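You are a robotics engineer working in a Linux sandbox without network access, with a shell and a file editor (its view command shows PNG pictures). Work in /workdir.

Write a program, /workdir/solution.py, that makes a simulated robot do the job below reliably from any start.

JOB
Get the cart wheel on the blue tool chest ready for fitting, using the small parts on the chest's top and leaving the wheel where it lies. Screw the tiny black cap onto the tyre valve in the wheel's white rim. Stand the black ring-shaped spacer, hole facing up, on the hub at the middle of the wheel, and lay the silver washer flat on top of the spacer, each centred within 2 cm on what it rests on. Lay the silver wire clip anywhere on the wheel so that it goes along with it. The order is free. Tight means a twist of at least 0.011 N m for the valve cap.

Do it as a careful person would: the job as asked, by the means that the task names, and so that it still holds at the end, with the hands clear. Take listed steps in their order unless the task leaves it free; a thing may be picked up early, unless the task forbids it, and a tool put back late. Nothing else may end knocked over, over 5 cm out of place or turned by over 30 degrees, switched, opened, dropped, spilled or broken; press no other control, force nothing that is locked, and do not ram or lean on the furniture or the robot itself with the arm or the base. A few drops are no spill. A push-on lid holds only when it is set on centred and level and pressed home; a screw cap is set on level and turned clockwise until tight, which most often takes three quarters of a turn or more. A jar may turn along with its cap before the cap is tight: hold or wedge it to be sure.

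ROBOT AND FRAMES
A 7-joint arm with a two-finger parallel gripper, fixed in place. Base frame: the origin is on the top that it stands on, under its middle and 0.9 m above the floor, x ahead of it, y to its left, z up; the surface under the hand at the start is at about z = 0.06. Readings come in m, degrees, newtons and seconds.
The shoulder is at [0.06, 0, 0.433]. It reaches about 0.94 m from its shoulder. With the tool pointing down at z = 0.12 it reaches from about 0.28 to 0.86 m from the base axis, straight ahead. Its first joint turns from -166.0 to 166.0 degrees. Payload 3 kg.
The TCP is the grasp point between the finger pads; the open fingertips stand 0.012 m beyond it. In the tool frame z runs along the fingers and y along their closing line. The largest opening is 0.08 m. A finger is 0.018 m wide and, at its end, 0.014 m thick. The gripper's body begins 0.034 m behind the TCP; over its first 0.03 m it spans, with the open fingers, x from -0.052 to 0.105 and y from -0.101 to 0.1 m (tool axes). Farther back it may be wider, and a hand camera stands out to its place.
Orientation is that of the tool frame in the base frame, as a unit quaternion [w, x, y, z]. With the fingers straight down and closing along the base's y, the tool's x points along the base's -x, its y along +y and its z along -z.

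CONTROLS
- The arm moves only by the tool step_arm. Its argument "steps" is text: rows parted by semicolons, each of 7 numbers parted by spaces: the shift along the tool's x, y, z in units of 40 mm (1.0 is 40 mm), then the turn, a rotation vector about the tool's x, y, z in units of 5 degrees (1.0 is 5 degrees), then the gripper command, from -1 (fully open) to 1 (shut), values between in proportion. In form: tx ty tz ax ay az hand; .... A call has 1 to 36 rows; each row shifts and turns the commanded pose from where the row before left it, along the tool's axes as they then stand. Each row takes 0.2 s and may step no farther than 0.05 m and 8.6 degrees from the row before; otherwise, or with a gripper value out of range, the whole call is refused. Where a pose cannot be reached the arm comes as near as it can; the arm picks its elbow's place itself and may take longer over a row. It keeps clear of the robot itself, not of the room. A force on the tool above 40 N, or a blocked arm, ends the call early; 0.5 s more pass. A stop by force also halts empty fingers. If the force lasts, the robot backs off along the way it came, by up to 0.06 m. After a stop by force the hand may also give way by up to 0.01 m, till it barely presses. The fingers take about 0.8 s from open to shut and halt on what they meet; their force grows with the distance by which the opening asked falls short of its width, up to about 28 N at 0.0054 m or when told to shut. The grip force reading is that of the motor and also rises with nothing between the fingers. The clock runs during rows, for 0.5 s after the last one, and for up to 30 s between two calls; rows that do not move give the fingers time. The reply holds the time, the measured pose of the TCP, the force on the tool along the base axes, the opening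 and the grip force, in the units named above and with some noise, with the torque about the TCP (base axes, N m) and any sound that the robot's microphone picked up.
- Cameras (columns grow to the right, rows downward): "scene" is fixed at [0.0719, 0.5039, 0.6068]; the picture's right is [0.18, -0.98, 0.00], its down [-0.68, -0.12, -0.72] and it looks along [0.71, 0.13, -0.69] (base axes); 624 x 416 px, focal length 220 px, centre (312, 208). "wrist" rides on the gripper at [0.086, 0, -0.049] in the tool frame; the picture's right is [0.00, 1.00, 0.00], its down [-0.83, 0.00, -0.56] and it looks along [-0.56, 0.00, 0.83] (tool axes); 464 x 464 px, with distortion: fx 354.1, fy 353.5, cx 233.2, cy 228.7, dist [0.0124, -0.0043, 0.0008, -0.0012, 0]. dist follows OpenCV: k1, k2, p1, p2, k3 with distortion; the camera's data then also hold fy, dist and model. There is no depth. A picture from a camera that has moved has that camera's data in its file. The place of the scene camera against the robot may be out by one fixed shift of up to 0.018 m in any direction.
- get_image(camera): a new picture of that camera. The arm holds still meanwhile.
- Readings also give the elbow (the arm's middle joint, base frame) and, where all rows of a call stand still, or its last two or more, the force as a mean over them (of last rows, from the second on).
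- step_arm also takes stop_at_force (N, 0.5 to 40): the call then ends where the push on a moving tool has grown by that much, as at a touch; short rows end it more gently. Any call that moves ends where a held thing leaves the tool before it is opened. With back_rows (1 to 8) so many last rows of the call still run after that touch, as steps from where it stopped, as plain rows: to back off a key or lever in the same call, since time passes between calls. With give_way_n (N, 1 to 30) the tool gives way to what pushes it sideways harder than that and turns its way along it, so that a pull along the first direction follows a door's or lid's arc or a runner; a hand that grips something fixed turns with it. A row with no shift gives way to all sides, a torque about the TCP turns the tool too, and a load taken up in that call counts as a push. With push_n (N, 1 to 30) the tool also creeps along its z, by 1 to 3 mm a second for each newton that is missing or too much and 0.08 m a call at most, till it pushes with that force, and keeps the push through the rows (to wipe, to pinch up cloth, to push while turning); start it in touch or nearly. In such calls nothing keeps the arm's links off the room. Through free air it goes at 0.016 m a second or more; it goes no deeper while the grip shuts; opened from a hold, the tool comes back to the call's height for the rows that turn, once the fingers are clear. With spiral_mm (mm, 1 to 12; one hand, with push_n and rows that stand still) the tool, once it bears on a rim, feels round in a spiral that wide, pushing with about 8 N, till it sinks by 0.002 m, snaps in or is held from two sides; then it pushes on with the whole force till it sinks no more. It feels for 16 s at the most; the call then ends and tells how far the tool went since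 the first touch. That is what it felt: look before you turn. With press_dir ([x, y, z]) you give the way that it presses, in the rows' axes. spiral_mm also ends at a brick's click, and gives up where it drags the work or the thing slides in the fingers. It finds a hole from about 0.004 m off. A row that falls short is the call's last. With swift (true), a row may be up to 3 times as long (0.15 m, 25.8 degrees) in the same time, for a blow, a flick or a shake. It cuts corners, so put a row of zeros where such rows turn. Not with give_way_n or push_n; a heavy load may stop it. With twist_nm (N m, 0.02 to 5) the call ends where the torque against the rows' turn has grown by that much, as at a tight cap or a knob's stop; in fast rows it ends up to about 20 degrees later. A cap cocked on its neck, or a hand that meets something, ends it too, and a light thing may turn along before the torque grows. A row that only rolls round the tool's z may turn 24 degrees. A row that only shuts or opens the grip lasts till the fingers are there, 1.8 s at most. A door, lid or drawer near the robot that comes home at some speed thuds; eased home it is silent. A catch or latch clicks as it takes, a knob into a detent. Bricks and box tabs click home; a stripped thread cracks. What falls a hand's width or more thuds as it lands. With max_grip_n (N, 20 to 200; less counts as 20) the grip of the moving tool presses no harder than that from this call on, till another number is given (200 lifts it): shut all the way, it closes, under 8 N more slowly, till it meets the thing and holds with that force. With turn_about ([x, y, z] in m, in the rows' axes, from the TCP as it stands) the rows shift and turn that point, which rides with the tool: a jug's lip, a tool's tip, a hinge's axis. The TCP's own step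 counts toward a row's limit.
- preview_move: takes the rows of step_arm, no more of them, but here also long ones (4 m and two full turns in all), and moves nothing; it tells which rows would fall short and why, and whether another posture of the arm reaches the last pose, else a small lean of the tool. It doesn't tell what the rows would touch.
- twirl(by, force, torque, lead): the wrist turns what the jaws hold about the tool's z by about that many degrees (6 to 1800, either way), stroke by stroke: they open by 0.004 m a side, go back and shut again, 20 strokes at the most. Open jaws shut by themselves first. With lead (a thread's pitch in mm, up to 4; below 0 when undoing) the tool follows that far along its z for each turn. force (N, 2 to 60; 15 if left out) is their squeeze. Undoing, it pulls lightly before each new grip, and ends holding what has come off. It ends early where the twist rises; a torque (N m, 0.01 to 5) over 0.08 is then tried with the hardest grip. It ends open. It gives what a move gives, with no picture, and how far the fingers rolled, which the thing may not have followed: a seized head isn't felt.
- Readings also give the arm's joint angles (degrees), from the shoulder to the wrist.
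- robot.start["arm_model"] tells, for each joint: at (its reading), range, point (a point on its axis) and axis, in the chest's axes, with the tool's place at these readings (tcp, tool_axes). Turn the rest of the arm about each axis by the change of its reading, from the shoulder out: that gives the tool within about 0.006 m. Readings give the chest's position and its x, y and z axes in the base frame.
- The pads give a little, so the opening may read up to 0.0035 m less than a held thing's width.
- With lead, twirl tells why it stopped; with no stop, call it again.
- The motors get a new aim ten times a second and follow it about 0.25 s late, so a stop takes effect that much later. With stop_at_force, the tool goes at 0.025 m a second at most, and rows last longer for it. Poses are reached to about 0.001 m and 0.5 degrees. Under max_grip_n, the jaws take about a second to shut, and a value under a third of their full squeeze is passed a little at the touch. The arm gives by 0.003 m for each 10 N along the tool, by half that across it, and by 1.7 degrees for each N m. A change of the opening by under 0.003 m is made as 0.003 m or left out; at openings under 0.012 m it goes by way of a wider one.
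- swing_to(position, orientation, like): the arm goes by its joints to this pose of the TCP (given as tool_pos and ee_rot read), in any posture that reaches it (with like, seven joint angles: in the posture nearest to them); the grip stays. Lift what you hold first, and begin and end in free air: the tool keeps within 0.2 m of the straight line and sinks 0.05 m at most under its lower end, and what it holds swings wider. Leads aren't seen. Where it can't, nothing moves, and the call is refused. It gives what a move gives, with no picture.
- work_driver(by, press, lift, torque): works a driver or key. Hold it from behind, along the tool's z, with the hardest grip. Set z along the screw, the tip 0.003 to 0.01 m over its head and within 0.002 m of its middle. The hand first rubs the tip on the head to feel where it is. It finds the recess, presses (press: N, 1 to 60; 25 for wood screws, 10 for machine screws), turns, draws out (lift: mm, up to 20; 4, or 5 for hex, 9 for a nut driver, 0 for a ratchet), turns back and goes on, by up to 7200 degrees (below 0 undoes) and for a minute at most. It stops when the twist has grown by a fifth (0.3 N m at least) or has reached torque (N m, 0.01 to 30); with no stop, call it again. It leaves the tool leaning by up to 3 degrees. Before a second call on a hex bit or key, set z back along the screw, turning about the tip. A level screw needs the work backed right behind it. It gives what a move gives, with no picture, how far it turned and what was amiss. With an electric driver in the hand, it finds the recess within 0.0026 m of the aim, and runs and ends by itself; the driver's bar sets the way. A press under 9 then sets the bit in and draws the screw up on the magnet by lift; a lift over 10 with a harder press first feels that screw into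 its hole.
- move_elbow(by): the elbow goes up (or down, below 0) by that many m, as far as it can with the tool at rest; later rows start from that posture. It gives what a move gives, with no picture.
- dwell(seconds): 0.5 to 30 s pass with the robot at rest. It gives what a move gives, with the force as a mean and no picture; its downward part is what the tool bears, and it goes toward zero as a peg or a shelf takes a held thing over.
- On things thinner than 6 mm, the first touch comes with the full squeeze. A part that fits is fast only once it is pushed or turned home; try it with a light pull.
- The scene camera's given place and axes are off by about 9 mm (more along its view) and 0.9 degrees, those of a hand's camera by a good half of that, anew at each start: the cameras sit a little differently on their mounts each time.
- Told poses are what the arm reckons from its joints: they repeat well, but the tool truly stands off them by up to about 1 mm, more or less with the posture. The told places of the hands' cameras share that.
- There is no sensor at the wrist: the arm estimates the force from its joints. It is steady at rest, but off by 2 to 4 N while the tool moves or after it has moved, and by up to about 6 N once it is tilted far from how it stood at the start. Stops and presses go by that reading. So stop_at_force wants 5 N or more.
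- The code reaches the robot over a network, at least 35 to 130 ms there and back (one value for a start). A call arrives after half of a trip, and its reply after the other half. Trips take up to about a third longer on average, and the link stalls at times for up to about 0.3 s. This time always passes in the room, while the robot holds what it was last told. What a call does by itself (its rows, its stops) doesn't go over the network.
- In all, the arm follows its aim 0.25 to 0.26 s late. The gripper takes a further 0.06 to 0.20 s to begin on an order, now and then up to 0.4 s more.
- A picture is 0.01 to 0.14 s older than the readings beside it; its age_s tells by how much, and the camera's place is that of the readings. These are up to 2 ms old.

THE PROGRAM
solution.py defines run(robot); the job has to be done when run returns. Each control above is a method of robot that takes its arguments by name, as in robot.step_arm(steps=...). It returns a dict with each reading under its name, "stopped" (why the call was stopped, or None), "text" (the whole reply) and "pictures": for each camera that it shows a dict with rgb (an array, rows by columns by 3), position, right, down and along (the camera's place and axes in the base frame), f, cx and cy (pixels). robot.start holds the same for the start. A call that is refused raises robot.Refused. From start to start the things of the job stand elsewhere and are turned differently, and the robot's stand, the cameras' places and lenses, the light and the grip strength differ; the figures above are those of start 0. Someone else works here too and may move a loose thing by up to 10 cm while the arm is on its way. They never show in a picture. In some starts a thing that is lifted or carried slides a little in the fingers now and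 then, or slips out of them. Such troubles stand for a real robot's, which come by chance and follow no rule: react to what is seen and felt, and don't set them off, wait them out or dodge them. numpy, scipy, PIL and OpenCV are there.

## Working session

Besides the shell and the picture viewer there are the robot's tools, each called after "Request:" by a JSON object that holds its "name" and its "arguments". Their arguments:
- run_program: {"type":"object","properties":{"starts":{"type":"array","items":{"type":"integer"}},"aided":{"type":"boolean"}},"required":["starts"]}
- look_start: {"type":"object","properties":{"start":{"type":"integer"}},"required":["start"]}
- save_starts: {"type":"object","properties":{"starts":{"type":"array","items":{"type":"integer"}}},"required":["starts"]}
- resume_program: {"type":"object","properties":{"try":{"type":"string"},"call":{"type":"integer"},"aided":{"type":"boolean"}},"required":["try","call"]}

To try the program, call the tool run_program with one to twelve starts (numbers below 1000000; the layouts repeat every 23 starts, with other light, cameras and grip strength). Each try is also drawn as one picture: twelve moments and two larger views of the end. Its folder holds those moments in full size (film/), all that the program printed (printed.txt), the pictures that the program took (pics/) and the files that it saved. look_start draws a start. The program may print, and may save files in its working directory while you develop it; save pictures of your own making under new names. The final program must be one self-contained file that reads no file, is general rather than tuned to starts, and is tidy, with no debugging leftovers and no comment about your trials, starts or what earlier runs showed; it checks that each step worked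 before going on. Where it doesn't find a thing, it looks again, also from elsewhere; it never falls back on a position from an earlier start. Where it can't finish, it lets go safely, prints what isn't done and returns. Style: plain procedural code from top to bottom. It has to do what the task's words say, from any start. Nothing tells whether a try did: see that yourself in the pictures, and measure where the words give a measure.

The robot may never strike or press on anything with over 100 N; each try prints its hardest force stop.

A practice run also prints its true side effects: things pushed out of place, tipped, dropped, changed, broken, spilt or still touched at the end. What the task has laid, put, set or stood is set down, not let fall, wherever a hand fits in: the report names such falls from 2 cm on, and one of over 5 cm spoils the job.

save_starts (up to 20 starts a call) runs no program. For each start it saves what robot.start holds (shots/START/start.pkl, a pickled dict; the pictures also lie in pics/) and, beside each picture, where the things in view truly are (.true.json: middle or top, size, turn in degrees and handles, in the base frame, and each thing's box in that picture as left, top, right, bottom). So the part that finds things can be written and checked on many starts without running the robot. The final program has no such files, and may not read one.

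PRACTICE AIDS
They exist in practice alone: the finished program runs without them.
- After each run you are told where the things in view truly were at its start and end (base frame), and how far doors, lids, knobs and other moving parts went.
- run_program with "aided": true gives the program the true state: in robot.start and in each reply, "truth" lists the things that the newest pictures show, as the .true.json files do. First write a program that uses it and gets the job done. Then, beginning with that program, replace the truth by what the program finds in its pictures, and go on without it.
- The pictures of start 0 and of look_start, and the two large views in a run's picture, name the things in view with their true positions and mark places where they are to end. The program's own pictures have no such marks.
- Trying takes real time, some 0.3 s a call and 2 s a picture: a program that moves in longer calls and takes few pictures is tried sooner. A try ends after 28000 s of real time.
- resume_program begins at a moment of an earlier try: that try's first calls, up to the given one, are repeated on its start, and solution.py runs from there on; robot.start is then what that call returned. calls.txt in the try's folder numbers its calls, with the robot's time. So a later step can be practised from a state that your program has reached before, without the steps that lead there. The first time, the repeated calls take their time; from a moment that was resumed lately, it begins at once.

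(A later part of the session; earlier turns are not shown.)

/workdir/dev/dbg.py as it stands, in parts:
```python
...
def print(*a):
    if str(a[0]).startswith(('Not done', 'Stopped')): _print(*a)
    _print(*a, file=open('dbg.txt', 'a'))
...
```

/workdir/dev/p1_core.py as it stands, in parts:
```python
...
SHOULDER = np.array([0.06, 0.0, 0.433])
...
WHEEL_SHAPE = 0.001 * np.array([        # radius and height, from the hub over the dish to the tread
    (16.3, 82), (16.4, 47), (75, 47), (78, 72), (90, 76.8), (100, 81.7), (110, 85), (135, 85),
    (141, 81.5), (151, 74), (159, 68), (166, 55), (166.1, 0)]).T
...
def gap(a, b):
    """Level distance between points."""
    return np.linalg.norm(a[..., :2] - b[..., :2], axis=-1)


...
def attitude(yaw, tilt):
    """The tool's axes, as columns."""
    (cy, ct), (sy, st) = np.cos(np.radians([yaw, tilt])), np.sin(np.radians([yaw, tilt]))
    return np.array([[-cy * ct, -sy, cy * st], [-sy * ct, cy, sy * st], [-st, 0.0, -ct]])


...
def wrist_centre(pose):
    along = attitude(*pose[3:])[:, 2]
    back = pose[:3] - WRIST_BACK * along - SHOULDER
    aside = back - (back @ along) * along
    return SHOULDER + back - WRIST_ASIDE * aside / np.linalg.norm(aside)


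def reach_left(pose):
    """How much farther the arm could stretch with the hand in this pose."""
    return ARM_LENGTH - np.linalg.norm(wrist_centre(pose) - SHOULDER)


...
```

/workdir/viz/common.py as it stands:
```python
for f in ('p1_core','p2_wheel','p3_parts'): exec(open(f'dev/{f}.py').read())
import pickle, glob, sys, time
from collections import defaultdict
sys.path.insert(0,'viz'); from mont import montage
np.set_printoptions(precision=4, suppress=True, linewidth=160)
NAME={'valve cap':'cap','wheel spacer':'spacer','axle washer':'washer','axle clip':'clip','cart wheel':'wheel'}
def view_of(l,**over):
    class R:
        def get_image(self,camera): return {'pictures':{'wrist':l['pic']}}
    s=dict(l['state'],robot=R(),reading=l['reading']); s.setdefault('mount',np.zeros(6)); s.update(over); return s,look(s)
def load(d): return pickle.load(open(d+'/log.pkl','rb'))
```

Request:
{"name": "run_program", "arguments": {"starts": [85,88,90,92,93,94,97,99,104,106,112,114], "aided": true}}

```text
start 85: the program ran to its end; ended at 420 s after 145 calls; force stops 0; side effects: none; picture: runs/026_start85/film.png
truly, at the start (base frame, m): cart wheel middle [0.415, 0.302, 0.103], turned 13.0 degrees; wheel spacer middle [0.552, 0.631, 0.071], turned 172.0 degrees; axle washer middle [0.645, 0.453, 0.061], turned 101.0 degrees; axle clip middle [0.707, 0.405, 0.061], turned 135.0 degrees; valve cap middle [0.509, 0.566, 0.066], turned 135.0 degrees
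truly, at the end (base frame, m): cart wheel middle [0.415, 0.302, 0.103], turned 13.0 degrees; wheel spacer middle [0.414, 0.301, 0.154], turned 171.0 degrees; axle washer middle [0.414, 0.301, 0.166], turned 104.0 degrees; axle clip middle [0.531, 0.339, 0.146], turned 19.0 degrees; valve cap middle [0.466, 0.314, 0.132], turned 135.0 degrees; top tool chest drawer middle [0.467, 0.452, -0.03], slid to 0.0 (shut 0.0, open 0.375); second tool chest drawer middle [0.467, 0.452, -0.126], slid to 0.0 (shut 0.0, open 0.375)
truly, parts that move: top tool chest drawer slides from 0 (shut) to 375 (open) mm: 0 at the start, 0 to 0 on the way, 0 at the end; second tool chest drawer slides from 0 (shut) to 375 (open) mm: 0 at the start, 0 to 0 on the way, 0 at the end; third tool chest drawer slides from 0 (shut) to 375 (open) mm: 0 at the start, 0 to 0 on the way, 0 at the end; fourth tool chest drawer slides from 0 (shut) to 375 (open) mm: 0 at the start, 0 to 0 on the way, 0 at the end

start 88: the program ran to its end; ended at 781 s after 289 calls; force stops 1, the hardest at 40 N; side effects: none; picture: runs/026_start88/film.png
truly, at the start (base frame, m): cart wheel middle [0.453, 0.257, 0.103], turned -170.0 degrees; wheel spacer middle [0.581, 0.518, 0.071], turned 100.0 degrees; axle washer middle [0.676, 0.529, 0.061], turned 59.0 degrees; axle clip middle [0.707, 0.405, 0.061], turned 135.0 degrees
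truly, at the end (base frame, m): cart wheel middle [0.452, 0.256, 0.103], turned -170.0 degrees; wheel spacer middle [0.451, 0.257, 0.154], turned 101.0 degrees; axle washer middle [0.453, 0.256, 0.166], turned 2.0 degrees; axle clip middle [0.56, 0.315, 0.146], turned 29.0 degrees; valve cap middle [0.401, 0.247, 0.132], turned 134.0 degrees; top tool chest drawer middle [0.467, 0.452, -0.03], slid to 0.0 (shut 0.0, open 0.375); second tool chest drawer middle [0.467, 0.452, -0.126], slid to 0.0 (shut 0.0, open 0.375)
truly, parts that move: top tool chest drawer slides from 0 (shut) to 375 (open) mm: 0 at the start, 0 to 0 on the way, 0 at the end; second tool chest drawer slides from 0 (shut) to 375 (open) mm: 0 at the start, 0 to 0 on the way, 0 at the end; third tool chest drawer slides from 0 (shut) to 375 (open) mm: 0 at the start, 0 to 0 on the way, 0 at the end; fourth tool chest drawer slides from 0 (shut) to 375 (open) mm: 0 at the start, 0 to 0 on the way, 0 at the end

start 90: the program ran to its end; ended at 435 s after 146 calls; force stops 0; side effects: none; picture: runs/026_start90/film.png
truly, at the start (base frame, m): cart wheel middle [0.494, -0.139, 0.103], turned -100.0 degrees; wheel spacer middle [0.856, -0.069, 0.071], turned 77.0 degrees; axle washer middle [0.719, -0.12, 0.061], turned 86.0 degrees; axle clip middle [0.736, -0.213, 0.061], turned 90.0 degrees
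truly, at the end (base frame, m): cart wheel middle [0.494, -0.139, 0.103], turned -100.0 degrees; wheel spacer middle [0.494, -0.139, 0.154], turned 77.0 degrees; axle washer middle [0.494, -0.138, 0.166], turned 86.0 degrees; axle clip middle [0.609, -0.179, 0.146], turned -17.0 degrees; valve cap middle [0.485, -0.19, 0.132], turned 75.0 degrees; top tool chest drawer middle [0.6, -0.01, -0.03], slid to 0.0 (shut 0.0, open 0.375); second tool chest drawer middle [0.6, -0.01, -0.126], slid to 0.0 (shut 0.0, open 0.375)
truly, parts that move: top tool chest drawer slides from 0 (shut) to 375 (open) mm: 0 at the start, 0 to 0 on the way, 0 at the end; second tool chest drawer slides from 0 (shut) to 375 (open) mm: 0 at the start, 0 to 0 on the way, 0 at the end; third tool chest drawer slides from 0 (shut) to 375 (open) mm: 0 at the start, 0 to 0 on the way, 0 at the end; fourth tool chest drawer slides from 0 (shut) to 375 (open) mm: 0 at the start, 0 to 0 on the way, 0 at the end

start 92: the program ran to its end; ended at 403 s after 142 calls; force stops 0; side effects: none; picture: runs/026_start92/film.png
truly, at the start (base frame, m): cart wheel middle [0.485, 0.277, 0.103], turned -176.0 degrees; wheel spacer middle [0.589, 0.564, 0.071], turned 98.0 degrees; axle washer middle [0.647, 0.538, 0.061], turned 131.0 degrees; axle clip middle [0.742, 0.441, 0.061], turned 135.0 degrees
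truly, at the end (base frame, m): cart wheel middle [0.485, 0.277, 0.103], turned -176.0 degrees; wheel spacer middle [0.486, 0.278, 0.154], turned 98.0 degrees; axle washer middle [0.487, 0.277, 0.166], turned 131.0 degrees; axle clip middle [0.59, 0.34, 0.146], turned 33.0 degrees; valve cap middle [0.433, 0.273, 0.132], turned 135.0 degrees; top tool chest drawer middle [0.502, 0.488, -0.03], slid to 0.0 (shut 0.0, open 0.375); second tool chest drawer middle [0.502, 0.488, -0.126], slid to 0.0 (shut 0.0, open 0.375)
truly, parts that move: top tool chest drawer slides from 0 (shut) to 375 (open) mm: 0 at the start, 0 to 0 on the way, 0 at the end; second tool chest drawer slides from 0 (shut) to 375 (open) mm: 0 at the start, 0 to 0 on the way, 0 at the end; third tool chest drawer slides from 0 (shut) to 375 (open) mm: 0 at the start, 0 to 0 on the way, 0 at the end; fourth tool chest drawer slides from 0 (shut) to 375 (open) mm: 0 at the start, 0 to 0 on the way, 0 at the end

start 93: the program ran to its end; ended at 615 s after 228 calls; force stops 0; side effects: none; picture: runs/026_start93/film.png
truly, at the start (base frame, m): cart wheel middle [0.486, -0.048, 0.103], turned -7.0 degrees; wheel spacer middle [0.842, 0.04, 0.071], turned 118.0 degrees; axle washer middle [0.841, -0.089, 0.061], turned -155.0 degrees; axle clip middle [0.736, -0.213, 0.061], turned 90.0 degrees; valve cap middle [0.71, 0.04, 0.066], turned 90.0 degrees; top tool chest drawer middle [0.6, -0.01, -0.03], slid to 0.0 (shut 0.0, open 0.375)
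truly, at the end (base frame, m): cart wheel middle [0.486, -0.048, 0.103], turned -7.0 degrees; wheel spacer middle [0.486, -0.048, 0.154], turned 115.0 degrees; axle washer middle [0.485, -0.048, 0.166], turned 64.0 degrees; axle clip middle [0.584, -0.12, 0.146], turned -34.0 degrees; valve cap middle [0.537, -0.055, 0.132], turned 89.0 degrees; top tool chest drawer middle [0.6, -0.01, -0.03], slid to 0.0 (shut 0.0, open 0.375); second tool chest drawer middle [0.6, -0.01, -0.126], slid to 0.0 (shut 0.0, open 0.375)
truly, parts that move: top tool chest drawer slides from 0 (shut) to 375 (open) mm: 0 at the start, 0 to 0 on the way, 0 at the end; second tool chest drawer slides from 0 (shut) to 375 (open) mm: 0 at the start, 0 to 0 on the way, 0 at the end; third tool chest drawer slides from 0 (shut) to 375 (open) mm: 0 at the start, 0 to 0 on the way, 0 at the end; fourth tool chest drawer slides from 0 (shut) to 375 (open) mm: 0 at the start, 0 to 0 on the way, 0 at the end

start 94: the program ran to its end; ended at 537 s after 205 calls; force stops 0; side effects: none; picture: runs/026_start94/film.png
truly, at the start (base frame, m): cart wheel middle [0.438, 0.354, 0.103], turned 135.0 degrees; wheel spacer middle [0.523, 0.711, 0.071], turned 43.0 degrees; axle washer middle [0.677, 0.591, 0.061], turned 53.0 degrees; axle clip middle [0.671, 0.441, 0.061], turned 135.0 degrees; valve cap middle [0.474, 0.601, 0.066], turned 135.0 degrees; top tool chest drawer middle [0.432, 0.488, -0.03], slid to 0.0 (shut 0.0, open 0.375)
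truly, at the end (base frame, m): cart wheel middle [0.438, 0.353, 0.103], turned 135.0 degrees; wheel spacer middle [0.44, 0.353, 0.154], turned 42.0 degrees; axle washer middle [0.44, 0.352, 0.166], turned 66.0 degrees; axle clip middle [0.555, 0.389, 0.146], turned 19.0 degrees; valve cap middle [0.401, 0.39, 0.132], turned 114.0 degrees; top tool chest drawer middle [0.432, 0.488, -0.03], slid to 0.0 (shut 0.0, open 0.375)
truly, parts that move: top tool chest drawer slides from 0 (shut) to 375 (open) mm: 0 at the start, 0 to 0 on the way, 0 at the end

start 97: the program ran to its end; ended at 452 s after 140 calls; force stops 0; side effects: none; picture: runs/026_start97/film.png
truly, at the start (base frame, m): cart wheel middle [0.436, 0.327, 0.103], turned 140.0 degrees; wheel spacer middle [0.542, 0.548, 0.071], turned -33.0 degrees; axle washer middle [0.651, 0.561, 0.061], turned 41.0 degrees; axle clip middle [0.742, 0.441, 0.061], turned 135.0 degrees
truly, at the end (base frame, m): cart wheel middle [0.436, 0.327, 0.103], turned 140.0 degrees; wheel spacer middle [0.437, 0.328, 0.154], turned -33.0 degrees; axle washer middle [0.44, 0.332, 0.166], turned 21.0 degrees; axle clip middle [0.552, 0.366, 0.146], turned 20.0 degrees; valve cap middle [0.396, 0.361, 0.132], turned 134.0 degrees; top tool chest drawer middle [0.502, 0.488, -0.03], slid to 0.0 (shut 0.0, open 0.375); second tool chest drawer middle [0.502, 0.488, -0.126], slid to 0.0 (shut 0.0, open 0.375)
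truly, parts that move: top tool chest drawer slides from 0 (shut) to 375 (open) mm: 0 at the start, 0 to 0 on the way, 0 at the end; second tool chest drawer slides from 0 (shut) to 375 (open) mm: 0 at the start, 0 to 0 on the way, 0 at the end; third tool chest drawer slides from 0 (shut) to 375 (open) mm: 0 at the start, 0 to 0 on the way, 0 at the end; fourth tool chest drawer slides from 0 (shut) to 375 (open) mm: 0 at the start, 0 to 0 on the way, 0 at the end

start 99: the program ran to its end; ended at 514 s after 184 calls; force stops 0; side effects: none; picture: runs/026_start99/film.png
truly, at the start (base frame, m): cart wheel middle [0.513, 0.288, 0.103], turned 47.0 degrees; wheel spacer middle [0.537, 0.55, 0.071], turned -46.0 degrees; axle washer middle [0.671, 0.576, 0.061], turned 37.0 degrees; axle clip middle [0.707, 0.405, 0.061], turned 135.0 degrees
truly, at the end (base frame, m): cart wheel middle [0.513, 0.289, 0.103], turned 47.0 degrees; wheel spacer middle [0.513, 0.288, 0.154], turned -46.0 degrees; axle washer middle [0.514, 0.288, 0.166], turned 20.0 degrees; axle clip middle [0.62, 0.349, 0.146], turned 31.0 degrees; valve cap middle [0.548, 0.327, 0.132], turned -165.0 degrees; top tool chest drawer middle [0.467, 0.452, -0.03], slid to 0.0 (shut 0.0, open 0.375)
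truly, parts that move: top tool chest drawer slides from 0 (shut) to 375 (open) mm: 0 at the start, 0 to 0 on the way, 0 at the end

start 104: the program ran to its end; ended at 368 s after 143 calls; force stops 0; side effects: none; picture: runs/026_start104/film.png
truly, at the start (base frame, m): cart wheel middle [0.438, 0.354, 0.103], turned 135.0 degrees; wheel spacer middle [0.639, 0.596, 0.071], turned -168.0 degrees; axle washer middle [0.681, 0.523, 0.061], turned 23.0 degrees; axle clip middle [0.671, 0.441, 0.061], turned 135.0 degrees
truly, at the end (base frame, m): cart wheel middle [0.438, 0.353, 0.103], turned 135.0 degrees; wheel spacer middle [0.44, 0.354, 0.154], turned -167.0 degrees; axle washer middle [0.438, 0.352, 0.166], turned 17.0 degrees; axle clip middle [0.554, 0.393, 0.146], turned 20.0 degrees; valve cap middle [0.401, 0.39, 0.132], turned 135.0 degrees; top tool chest drawer middle [0.432, 0.488, -0.03], slid to 0.0 (shut 0.0, open 0.375); second tool chest drawer middle [0.432, 0.488, -0.126], slid to 0.0 (shut 0.0, open 0.375)
truly, parts that move: top tool chest drawer slides from 0 (shut) to 375 (open) mm: 0 at the start, 0 to 0 on the way, 0 at the end; second tool chest drawer slides from 0 (shut) to 375 (open) mm: 0 at the start, 0 to 0 on the way, 0 at the end; third tool chest drawer slides from 0 (shut) to 375 (open) mm: 0 at the start, 0 to 0 on the way, 0 at the end

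start 106: the program ran to its end; ended at 441 s after 156 calls; force stops 0; side effects: none; picture: runs/026_start106/film.png
truly, at the start (base frame, m): cart wheel middle [0.279, -0.398, 0.103], turned 18.0 degrees; wheel spacer middle [0.616, -0.527, 0.071], turned -14.0 degrees; axle washer middle [0.472, -0.574, 0.061], turned 43.0 degrees; axle clip middle [0.44, -0.672, 0.061], turned 45.0 degrees
truly, at the end (base frame, m): cart wheel middle [0.279, -0.398, 0.103], turned 19.0 degrees; wheel spacer middle [0.279, -0.398, 0.154], turned -74.0 degrees; axle washer middle [0.279, -0.399, 0.166], turned 43.0 degrees; axle clip middle [0.338, -0.505, 0.146], turned -60.0 degrees; valve cap middle [0.328, -0.381, 0.132], turned 43.0 degrees; top tool chest drawer middle [0.488, -0.432, -0.03], slid to 0.0 (shut 0.0, open 0.375)
truly, parts that move: top tool chest drawer slides from 0 (shut) to 375 (open) mm: 0 at the start, 0 to 0 on the way, 0 at the end

start 112: the program ran to its end; ended at 494 s after 182 calls; force stops 0; side effects: none; picture: runs/026_start112/film.png
truly, at the start (base frame, m): cart wheel middle [0.24, -0.425, 0.103], turned -126.0 degrees; wheel spacer middle [0.513, -0.597, 0.071], turned 157.0 degrees; axle washer middle [0.421, -0.565, 0.061], turned 125.0 degrees; axle clip middle [0.37, -0.672, 0.061], turned 45.0 degrees
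truly, at the end (base frame, m): cart wheel middle [0.24, -0.425, 0.103], turned -126.0 degrees; wheel spacer middle [0.24, -0.425, 0.154], turned 157.0 degrees; axle washer middle [0.239, -0.425, 0.166], turned 125.0 degrees; axle clip middle [0.293, -0.535, 0.146], turned -62.0 degrees; valve cap middle [0.209, -0.467, 0.132], turned 29.0 degrees; top tool chest drawer middle [0.417, -0.432, -0.03], slid to 0.0 (shut 0.0, open 0.375)
truly, parts that move: top tool chest drawer slides from 0 (shut) to 375 (open) mm: 0 at the start, 0 to 0 on the way, 0 at the end

start 114: the program ran to its end; ended at 422 s after 140 calls; force stops 0; side effects: none; picture: runs/026_start114/film.png
truly, at the start (base frame, m): cart wheel middle [0.474, 0.318, 0.103], turned 135.0 degrees; wheel spacer middle [0.697, 0.569, 0.071], turned -68.0 degrees; axle washer middle [0.684, 0.51, 0.061], turned 88.0 degrees; axle clip middle [0.707, 0.405, 0.061], turned 135.0 degrees; top tool chest drawer middle [0.467, 0.452, -0.03], slid to 0.0 (shut 0.0, open 0.375); valve cap middle [0.509, 0.566, 0.066], turned 135.0 degrees
truly, at the end (base frame, m): cart wheel middle [0.474, 0.318, 0.103], turned 135.0 degrees; wheel spacer middle [0.474, 0.319, 0.154], turned -69.0 degrees; axle washer middle [0.478, 0.322, 0.166], turned 108.0 degrees; axle clip middle [0.589, 0.355, 0.146], turned 20.0 degrees; valve cap middle [0.437, 0.355, 0.132], turned 134.0 degrees; top tool chest drawer middle [0.467, 0.452, -0.03], slid to 0.0 (shut 0.0, open 0.375)
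truly, parts that move: top tool chest drawer slides from 0 (shut) to 375 (open) mm: 0 at the start, 0 to 0 on the way, 0 at the end
```

```bash
cd /workdir; for k in 85 88 90 92 93 94 97 99 104 106 112 114; do echo "=== $k"; grep 'FAILED\|examined\|shift\|draw\|Trace\|touch -\?0\|spiral 0' runs/026_start$k/dbg.txt | grep -v "examined.*\[('clip', 0...\?)\] clip" | sed 's/| pos.*F \[/F [/' | cut -c1-170; done
```

```text
=== 85
  73.4 touch -0.0047 F [1.6 0.5 2.3] stop row 7: touch
  77.5 spiral 0.0051 [0.0006 0.0001 0.0009] F [0.6 1.3 2.8] stop row 10: it sank and bears again, or is held from two sides
 276.8 touch -0.0006 F [-1.   0.8  2.7] stop row 5: touch
 324.1 touch -0.0003 F [ 0.7 -1.1  0.9] stop row 5: touch
 372.3 touch -0.0006 F [-0.1  0.3  1.7] stop row 5: touch
=== 88
  76.2 touch -0.0008 F [-0.7  1.3  0.6] stop row 7: touch
  80.1 spiral 0.0056 [-0.0003 -0.0001  0.0004] F [0.3 0.1 1. ] stop row 10: it sank and bears again, or is held from two sides
 304.5 touch -0.0005 F [0.  1.7 1.3] stop row 6: touch
 346.1 FAILED washer it is not in the fingers F [-0.1 -0.1  2.3] stop None
examined [746. 536.   0.] [('washer', 0.87), ('clip', 0.25)] washer upright [747.2 536.7   1.2] -7.0
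 412.6 FAILED washer the hand met something on its way down F [-0.2  1.2  0.4] stop row 3: the arm was blocked (forearm on something outside)
examined [746. 536.   0.] [('washer', 0.87), ('clip', 0.26)] washer upright [747.4 536.7   1.2] -7.0
 476.6 FAILED washer the hand met something on its way down F [-1.9  0.2  1.1] stop row 2: the arm was blocked
examined [747. 537.   0.] [('washer', 0.88), ('clip', 0.25)] washer upright [747.4 536.7   1.2] -7.0
 543.4 FAILED washer a move was stopped in row 1: the force on the tool passed its limit at 40 N (the readings are from after the stop) F [-1.1 -0.4  1.9] stop row 1: the
examined [746. 536.   0.] [('washer', 0.89), ('clip', 0.26)] washer upright [747.4 536.7   1.2] -7.0
 613.9 FAILED washer a move was stopped in row 4: the arm was blocked F [ 0.6  1.7 -1.9] stop row 4: the arm was blocked
examined [734. 525.   0.] [('washer', 0.84), ('clip', 0.19)] washer upright [734.2 525.7   1.2] -7.0
 689.6 touch 0.0001 F [-1.6  0.7  1.5] stop row 8: touch
 735.1 touch -0.0001 F [-1.7  1.4  0.1] stop row 6: touch
=== 90
  71.8 touch 0.0004 F [ 1.1 -1.  -0.2] stop row 4: touch
  74.2 spiral 0.0048 [ 0.0006 -0.0004  0.0012] F [0.9 0.3 1.9] stop row 10: it sank and bears again, or is held from two sides
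 292.4 touch 0.0019 F [1.5 0.  1.6] stop row 4: touch
 340.0 touch -0.0005 F [ 2.3 -0.3  1.3] stop row 8: touch
 389.9 touch -0.0009 F [1.5 0.8 1. ] stop row 6: touch
=== 92
  74.3 touch 0.0004 F [-3.   1.1 -0.5] stop row 5: touch
  76.6 spiral 0.0048 [0.0002 0.0001 0.0012] F [-1.7  1.1  0.4] stop row 9: it sank and bears again, or is held from two sides
 271.9 touch 0.0005 F [-1.9 -0.9  0.2] stop row 6: touch
 316.1 touch 0.0001 F [-1.3  0.7 -0.2] stop row 5: touch
 361.1 touch -0.0004 F [-1.8  0.  -1.1] stop row 8: touch
=== 93
  69.6 touch 0.0000 F [-0.5  1.1  0.7] stop row 4: touch
  87.2 spiral 0.0054 [ 0.0004 -0.0006  0.0006] F [0.5 2.2 0.7] stop row 10: it sank and bears again, or is held from two sides
 285.0 FAILED spacer it is not in the fingers F [ 1.3 -0.2  1.2] stop None
examined [793. -42.   0.] [('spacer', 0.66), ('clip', 0.1), ('washer', 0.1)] spacer upright [800.3 -34.4  11.5] -7.0
 363.1 touch 0.0004 F [0.6 0.6 0.7] stop row 7: touch
 405.5 FAILED washer a move was stopped in row 10: the held thing left the tool F [-0.4  0.5 -0.8] stop row 10: the held thing left the tool
examined [676. -34.   0.] [('clip', 0.22), ('washer', 0.84)] washer upright [673.  -30.9   1.5] -7.0
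draw out [  0.6809  -0.0302   0.0775   5.0422 -24.    ] 0.08
 473.7 drawn F [ 1.5 -0.6  0.8] stop None
examined [732. -28.   0.] [('clip', 0.19), ('washer', 0.87)] washer upright [732.3 -26.2   1.5] -7.0
 522.0 touch -0.0005 F [-0.1  1.  -0.6] stop row 4: touch
 569.9 touch 0.0004 F [ 0.7 -0.5  0.9] stop row 6: touch
=== 94
  70.4 touch 0.0006 F [-0.5 -0.2  1.4] stop row 4: touch
  74.2 spiral 0.0046 [0.0003 0.0011 0.0014] F [ 0.3 -0.7 -0.3] stop row 10: it sank and bears again, or is held from two sides
 268.0 touch 0.0015 F [ 0.7 -1.2 -0.5] stop row 5: touch
 308.6 FAILED washer a move was stopped in row 4: the held thing left the tool F [ 0.  -0.5 -1.8] stop row 4: the held thing left the tool
examined [669. 581.   0.] [('clip', 0.18), ('washer', 0.85)] washer upright [667.4 580.3   1.2] -7.0
 378.6 touch 0.0002 F [ 0.6  0.4 -1.6] stop row 7: touch
 419.7 FAILED clip a move was stopped in row 5: the held thing left the tool F [ 0.8 -1.  -1.2] stop row 5: the held thing left the tool
 492.9 touch -0.0003 F [-0.6 -0.5  0.8] stop row 5: touch
=== 97
  77.4 touch 0.0000 F [-0.9 -1.4  1. ] stop row 5: touch
  94.2 spiral 0.0053 [-0.0001  0.0007  0.0007] F [-0.3 -0.8  1.7] stop row 10: it sank and bears again, or is held from two sides
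 310.7 touch -0.0005 F [ 0.1 -0.8  2.3] stop row 5: touch
 357.2 touch 0.0000 F [ 1.3 -0.7  0.3] stop row 6: touch
 405.1 touch -0.0006 F [-0.2 -0.7  0.5] stop row 6: touch
=== 99
  74.4 touch 0.0003 F [-1.5 -0.1 -0.1] stop row 5: touch
  91.7 FAILED cap it did not go onto the valve F [ 1.1 -3.1  4.7] stop None
  97.8 touch -0.0004 F [-1.2  0.1 -0.1] stop row 5: touch
examined [620. 522.   0.] [('washer', 0.1), ('spacer', 0.11), ('clip', 0.11), ('cap', 0.49)] cap upright [617.5 519.2   5.7] -7.0
 173.0 touch 0.0003 F [-2.4 -1.5  2. ] stop row 4: touch
 189.7 spiral 0.0049 [-0.0006 -0.0004  0.0011] F [-1.3  0.  -0.3] stop row 10: it sank and bears again, or is held from two sides
 373.4 touch 0.0003 F [-3.3 -0.5  0.1] stop row 7: touch
 420.8 touch 0.0001 F [-0.4 -1.7  0.4] stop row 5: touch
 470.4 touch -0.0004 F [ 0.1 -0.1 -0.3] stop row 6: touch
=== 104
  73.7 touch -0.0051 F [ 0.9 -0.4 -1.1] stop row 7: touch
  77.5 spiral 0.0050 [-0.0004 -0.0002  0.001 ] F [0.3 0.1 0.8] stop row 10: it sank and bears again, or is held from two sides
 233.8 touch 0.0004 F [ 0.  -1.5  1. ] stop row 5: touch
 278.1 touch 0.0000 F [ 0.1 -0.2  0.6] stop row 7: touch
 324.1 touch -0.0007 F [ 0.  -1.6 -0.5] stop row 8: touch
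=== 106
  75.8 touch -0.0007 F [-0.4  0.5  0.5] stop row 5: touch
  80.7 spiral 0.0054 [ 0.     -0.0002  0.0006] F [-0.4 -0.5  1.4] stop row 10: it sank and bears again, or is held from two sides
examined [ 653. -614.    0.] [('washer', 0.25), ('spacer', 0.73), ('clip', 0.15)] spacer upright [ 656.1 -618.3   11.5] -7.0
 296.0 touch 0.0004 F [-0.8  0.3  3.1] stop row 6: touch
 346.2 touch -0.0003 F [ 0.5  0.7 -0.8] stop row 4: touch
 394.3 touch -0.0006 F [ 0.7  1.3 -0.4] stop row 5: touch
=== 112
  72.5 touch 0.0008 F [-0.3  1.1  2.8] stop row 5: touch
  89.6 spiral 0.0009 [ 0.0011 -0.0015  0.0051] F [ 0.1 -1.1  0.7] stop None
  89.6 FAILED cap it did not go onto the valve F [ 0.1 -1.1  0.7] stop None
  95.0 touch 0.0003 F [0.2 2.5 1.5] stop row 5: touch
examined [ 525. -483.    0.] [('spacer', 0.06), ('washer', 0.06), ('cap', 0.46), ('clip', 0.07)] cap upright [ 522.8 -483.7    6.2] -7.0
 166.7 touch -0.0001 F [-0.8 -0.2  1.1] stop row 5: touch
 170.4 spiral 0.0053 [-0.0002  0.0008  0.0007] F [-0.8  1.2  1.6] stop row 10: it sank and bears again, or is held from two sides
 357.4 touch 0.0009 F [-0.2  1.9 -0.4] stop row 4: touch
 403.4 touch -0.0001 F [0.3 1.7 0.1] stop row 6: touch
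 450.7 touch -0.0008 F [-0.9  1.3  1.3] stop row 7: touch
=== 114
  71.6 touch -0.0003 F [-0.4 -0.7 -0.7] stop row 7: touch
  76.8 spiral 0.0053 [-0.0004 -0.0009  0.0007] F [ 0.6  0.1 -0.2] stop row 10: it sank and bears again, or is held from two sides
 281.6 touch 0.0004 F [ 0.  -0.7  2.1] stop row 5: touch
 328.7 touch -0.0003 F [-0.3 -0.7  0.9] stop row 5: touch
 376.2 touch -0.0006 F [ 1.3 -0.1  0.9] stop row 7: touch
```

```bash
cd /workdir && awk '/ 304.5 touch/{f=1} f' runs/026_start88/dbg.txt | grep -v 'LOOK\|SEEN\|review\|wheel check' | cut -c1-210 | head -50; for k in 99 112 93 97; do echo == $k; grep -m4 'inhand\|spiral\|STOP.*went' runs/026_start$k/dbg.txt | cut -c1-260; done
```

```text
 304.5 touch -0.0005 | pos [0.452  0.2578 0.1562] ang [225.   0.] w 0.0234 F [0.  1.7 1.3] stop row 6: touch
feel 0.0 -0.0002 1.2
feel 0.0015 -0.0002 4.8
 346.1 gripped | pos [0.6781 0.5304 0.0739] ang [220. -10.] w 0.0000 F [-0.1 -0.1  2.3] stop None
 346.1 FAILED washer it is not in the fingers | pos [0.6781 0.5304 0.0739] ang [220. -10.] w 0.0000 F [-0.1 -0.1  2.3] stop None
examined [746. 536.   0.] [('washer', 0.87), ('clip', 0.25)] washer upright [747.2 536.7   1.2] -7.0
  411.4 step_arm STOP row 20: the arm was blocked {}
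  412.6 step_arm STOP row 3: the arm was blocked (forearm on something outside) {}
 412.6 FAILED washer the hand met something on its way down | pos [0.744  0.5369 0.091 ] ang [198. -43.] w 0.0399 F [-0.2  1.2  0.4] stop row 3: the arm was blocked (forearm on something outside)
examined [746. 536.   0.] [('washer', 0.87), ('clip', 0.26)] washer upright [747.4 536.7   1.2] -7.0
  475.6 step_arm STOP row 19: the arm was blocked {}
  476.6 step_arm STOP row 2: the arm was blocked {}
 476.6 FAILED washer the hand met something on its way down | pos [0.7398 0.5367 0.0952] ang [188. -48.] w 0.0399 F [-1.9  0.2  1.1] stop row 2: the arm was blocked
examined [747. 537.   0.] [('washer', 0.88), ('clip', 0.25)] washer upright [747.4 536.7   1.2] -7.0
feel 0.0 -0.0 2.2
feel 0.0015 -0.0003 6.9
  543.4 step_arm STOP row 1: the force on the tool passed its limit at 40 N (the readings ar {}
 543.4 FAILED washer a move was stopped in row 1: the force on the tool passed its limit at 40 N (the readings are from after the stop) | pos [0.7434 0.5329 0.0753] ang [218. -36.] w 0.0363 F [-1.1 -0.4  1.9] s
examined [746. 536.   0.] [('washer', 0.89), ('clip', 0.26)] washer upright [747.4 536.7   1.2] -7.0
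feel 0.0 -0.0001 1.6
feel 0.0015 -0.0004 4.5
feel 0.003 -0.0004 8.1
 612.5 gripped | pos [0.7422 0.5334 0.0754] ang [218. -36.] w 0.0264 F [-0.2  2.3  4.3] stop None
  613.9 step_arm STOP row 4: the arm was blocked {}
 613.9 FAILED washer a move was stopped in row 4: the arm was blocked | pos [0.7234 0.5195 0.0923] ang [214. -37.] w 0.0264 F [ 0.6  1.7 -1.9] stop row 4: the arm was blocked
  615.0 step_arm STOP row 3: the arm was blocked (forearm on something outside) {}
  616.2 step_arm STOP row 3: the arm was blocked {}
examined [734. 525.   0.] [('washer', 0.84), ('clip', 0.19)] washer upright [734.2 525.7   1.2] -7.0
feel 0.0 -0.0001 -0.5
feel 0.0015 -0.0002 3.5
 683.3 gripped | pos [0.7347 0.5265 0.0753] ang [218. -30.] w 0.0264 F [-0.6 -0.1  2.3] stop None
  689.6 step_arm STOP row 8: touch {}
 689.6 touch 0.0001 | pos [0.4524 0.2567 0.1796] ang [158. -30.] w 0.0264 F [-1.6  0.7  1.5] stop row 8: touch
feel 0.0 0.0005 1.8
feel 0.0015 -0.0001 2.4
 728.2 gripped | pos [0.706  0.4011 0.0727] ang [225.   0.] w 0.0114 F [-2.4  1.6  0.8] stop None
  735.1 step_arm STOP row 6: touch {}
 735.1 touch -0.0001 | pos [0.5564 0.3171 0.1576] ang [119.   0.] w 0.0114 F [-1.7  1.4  0.1] stop row 6: touch
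examined [556. 317.  86.] [('clip', 0.6)] clip upright [556.6 316.4  86.5] 300
== 99
LOOK 16 bring_to_wheel t=72 inhand [ 0.7 -0.2  7.7] want [0.  0.  8.5] tilt 0
  91.7 spiral -0.0003 [ 0.0009 -0.0005  0.0063] | pos [0.549  0.3268 0.147 ] ang [153.  -0.] w 0.0090 F [ 1.1 -3.1  4.7] stop None
LOOK 26 bring_to_wheel t=170 inhand [0.  0.4 7.4] want [0.  0.  8.5] tilt 0
  189.7 step_arm STOP row 10: it sank and bears again, or is held from two sides {'the tool went since the first touch': [-0.0007, -0.0009, -0.0052]}
== 112
LOOK 16 bring_to_wheel t=70 inhand [-1.3 -0.6  9.2] want [0.  0.  8.5] tilt 0
  89.6 spiral 0.0009 [ 0.0011 -0.0015  0.0051] | pos [ 0.2096 -0.4686  0.1463] ang [120.   0.] w 0.0092 F [ 0.1 -1.1  0.7] stop None
LOOK 26 bring_to_wheel t=164 inhand [ 0.8 -0.7  7.7] want [0.  0.  8.5] tilt 0
  170.4 step_arm STOP row 10: it sank and bears again, or is held from two sides {'the tool went since the first touch': [0.0003, 0.001, -0.0051]}
== 93
LOOK 16 bring_to_wheel t=67 inhand [-0.1 -0.2  8.5] want [0.  0.  8.5] tilt 0
  87.2 step_arm STOP row 10: it sank and bears again, or is held from two sides {'the tool went since the first touch': [0.0003, -0.0011, -0.0051]}
  87.2 spiral 0.0054 [ 0.0004 -0.0006  0.0006] | pos [ 0.5373 -0.0549  0.1421] ang [182.  -0.] w 0.0092 F [0.5 2.2 0.7] stop row 10: it sank and bears again, or is held from two sides
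LOOK 31 bring_to_wheel t=361 inhand [0.2 0.1 3.9] want [0.  0.  3.5] tilt 0
== 97
LOOK 16 bring_to_wheel t=75 inhand [-0.6  0.4  8.7] want [0.  0.  8.5] tilt 0
  94.2 step_arm STOP row 10: it sank and bears again, or is held from two sides {'the tool went since the first touch': [0.0001, 0.0009, -0.0051]}
  94.2 spiral 0.0053 [-0.0001  0.0007  0.0007] | pos [0.3964 0.3615 0.142 ] ang [231.  -0.] w 0.0090 F [-0.3 -0.8  1.7] stop row 10: it sank and bears again, or is held from two sides
LOOK 22 bring_to_wheel t=308 inhand [0.6 0.1 2.7] want [0.  0.  3.5] tilt 0
```

```bash
cd /workdir && grep -h 'blocked' runs/023_start48/dbg.txt | grep FAILED | cut -c1-200 | head -5; cat > viz/tw.py <<'E'
exec(open('viz/common.py').read()); exec(open('dev/p4_plan.py').read())
W1=np.array([.453,.257,.06]); W2=np.array([.438,.354,.06])
D=[('A blk',W1,[.744,.5369,.091,198,-43]),('B blk',W1,[.7398,.5367,.0952,188,-48]),('C blk',W1,[.7234,.5195,.0923,214,-37]),('D ok?',W1,[.7422,.5334,.0754,218,-36]),('D 40N',W1,[.7434,.5329,.0753,218,-36]),('E ok',W1,[.7347,.5265,.0753,218,-30]),
('L2 ok',W2,[.6745,.5885,.0753,224,-28])]
for a in sys.argv[1:]: D.append(('x',W2,eval(a)))
rr=np.linspace(0,.166,167); hh=np.interp(rr,*WHEEL_SHAPE)
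for n,w,p in D:
    p=np.array(p,float); c=wrist_centre(p); along=attitude(*p[3:])[:,2]; ax=np.cross(along,c-SHOULDER); ax/=np.linalg.norm(ax)
    out=[]
    for t in (-.12,-.08,-.04,0,.04,.08,.12):
        q=c+t*ax-w; out.append(np.hypot(np.hypot(*q[:2])-rr,q[2]-hh).min())
    print(n,'reach %.4f'%reach_left(p),'r %.3f h %.3f'%(gap(c,w),c[2]-.06),'axis z %.2f'%ax[2],(1000*np.array(out)).round())
E
python viz/tw.py; python - <<'E'
import pickle
r=pickle.load(open('/workdir/shots/0/start.pkl','rb'))
print(r['arm_model'])
E
```

```text
 499.4 FAILED washer a move was stopped in row 18: the arm was blocked (forearm on something outside) | pos [0.6776 0.5919 0.1042] ang [214. -36.] w 0.0416 F [-0.8 -2.9  0.1] stop row 18: the arm was 
 558.5 FAILED washer a move was stopped in row 18: the arm was blocked | pos [0.6772 0.5921 0.1035] ang [214. -36.] w 0.0416 F [ 0.7 -2.5  1.4] stop row 18: the arm was blocked
 617.9 FAILED washer a move was stopped in row 18: the arm was blocked (forearm on something outside) | pos [0.6785 0.5922 0.1038] ang [214. -36.] w 0.0416 F [-0.5 -0.5  0. ] stop row 18: the arm was 
 677.9 FAILED washer a move was stopped in row 18: the arm was blocked (forearm on something outside) | pos [0.6796 0.5927 0.1048] ang [213. -37.] w 0.0416 F [ 0.9 -0.9  0.2] stop row 18: the arm was 
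 737.8 FAILED washer a move was stopped in row 18: the arm was blocked | pos [0.6781 0.5918 0.1037] ang [214. -36.] w 0.0416 F [ 1.3 -3.4  3.1] stop row 18: the arm was blocked
A blk reach 0.0076 r 0.210 h 0.136 axis z 0.43 [ 82.  76.  76.  85.  99. 117. 138.]
B blk reach 0.0104 r 0.213 h 0.141 axis z 0.65 [ 66.  65.  73.  91. 113. 138. 165.]
C blk reach 0.0325 r 0.185 h 0.145 axis z 0.08 [105.  91.  82.  77.  78.  83.  93.]
D ok? reach 0.0042 r 0.209 h 0.131 axis z 0.00 [119. 101.  88.  81.  78.  81.  88.]
D 40N reach 0.0035 r 0.209 h 0.131 axis z -0.00 [119. 101.  88.  81.  78.  81.  88.]
E ok reach 0.0076 r 0.212 h 0.151 axis z -0.00 [132. 116. 104.  98.  96.  98. 105.]
L2 ok reach 0.0097 r 0.158 h 0.157 axis z -0.00 [97. 85. 78. 75. 76. 82. 92.]
{'at': [33.16, -10.81, 3.73, 140.41, 0.92, 50.37, 36.21], 'range': [[-164.0, 164.0], [-99.0, 99.0], [-164.0, 164.0], [6.0, 174.0], [-164.0, 164.0], [-33.0, 179.0], [-209.0, 119.0]], 'point': [[0.06, 0.0, 0.0], [0.06, 0.0, 0.0], [0.0104, -0.0324, 0.3104], [0.0751, 0.0163, 0.3259], [0.3554, 0.2234, 0.1446], [0.3554, 0.2234, 0.1446], [0.4264, 0.2754, 0.0376]], 'axis': [[0.0, 0.0, 1.0], [-0.547, 0.8371, 0.0], [-0.1571, -0.1026, 0.9822], [-0.5993, 0.8004, -0.0122], [0.6213, 0.4555, -0.6376], [-0.5912, 0.8065, 0.0001], [0.0002, 0.0003, -1.0]], 'slides': [False, False, False, False, False, False, False], 'tcp': [0.4264, 0.2754, -0.0624], 'tool_axes': [[-1.0, -0.0006, -0.0002], [-0.0006, 1.0, 0.0003], [0.0002, 0.0003, -1.0]]}
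```

```bash
cd /workdir && python viz/tw.py "[.6776,.5919,.1042,214,-36]" | tail -1; grep -B2 -A3 'stop row.*blocked\|STOP.*blocked' runs/0[12]*/dbg.txt | grep 'blocked' | cut -c1-60 | awk -F: '{print $1}' | sort | uniq -c; awk '$2>405 && $2<414' runs/026_start88/calls.txt;  awk '$2>538 && $2<545' runs/026_start88/calls.txt; awk '$2>610 && $2<617' runs/026_start88/calls.txt; awk '$2>69 && $2<91' runs/026_start112/calls.txt;  awk '$2>70 && $2<93' runs/026_start99/calls.txt
```

```text
x reach 0.0226 r 0.147 h 0.162 axis z 0.17 [ 78.  72.  73.  78.  85.  95. 110.]
      2 runs/020_start25/dbg.txt
     24 runs/023_start48/dbg.txt
     10 runs/026_start88/dbg.txt
120 406.8 s step_arm
121 411.4 s step_arm
122 412.6 s step_arm
123 413.6 s step_arm
175 540.5 s step_arm
176 541.5 s step_arm
177 542.3 s step_arm
178 543.4 s step_arm
179 544.4 s step_arm
207 610.4 s step_arm
208 611.2 s step_arm
209 612.5 s step_arm
210 613.9 s step_arm
211 615.0 s step_arm
212 616.2 s step_arm
38 70.0 s step_arm
39 70.1 s get_image
40 70.9 s step_arm
41 72.5 s step_arm
42 89.6 s step_arm
39 71.7 s step_arm
40 71.9 s get_image
41 72.7 s step_arm
42 74.4 s step_arm
43 91.7 s step_arm
```

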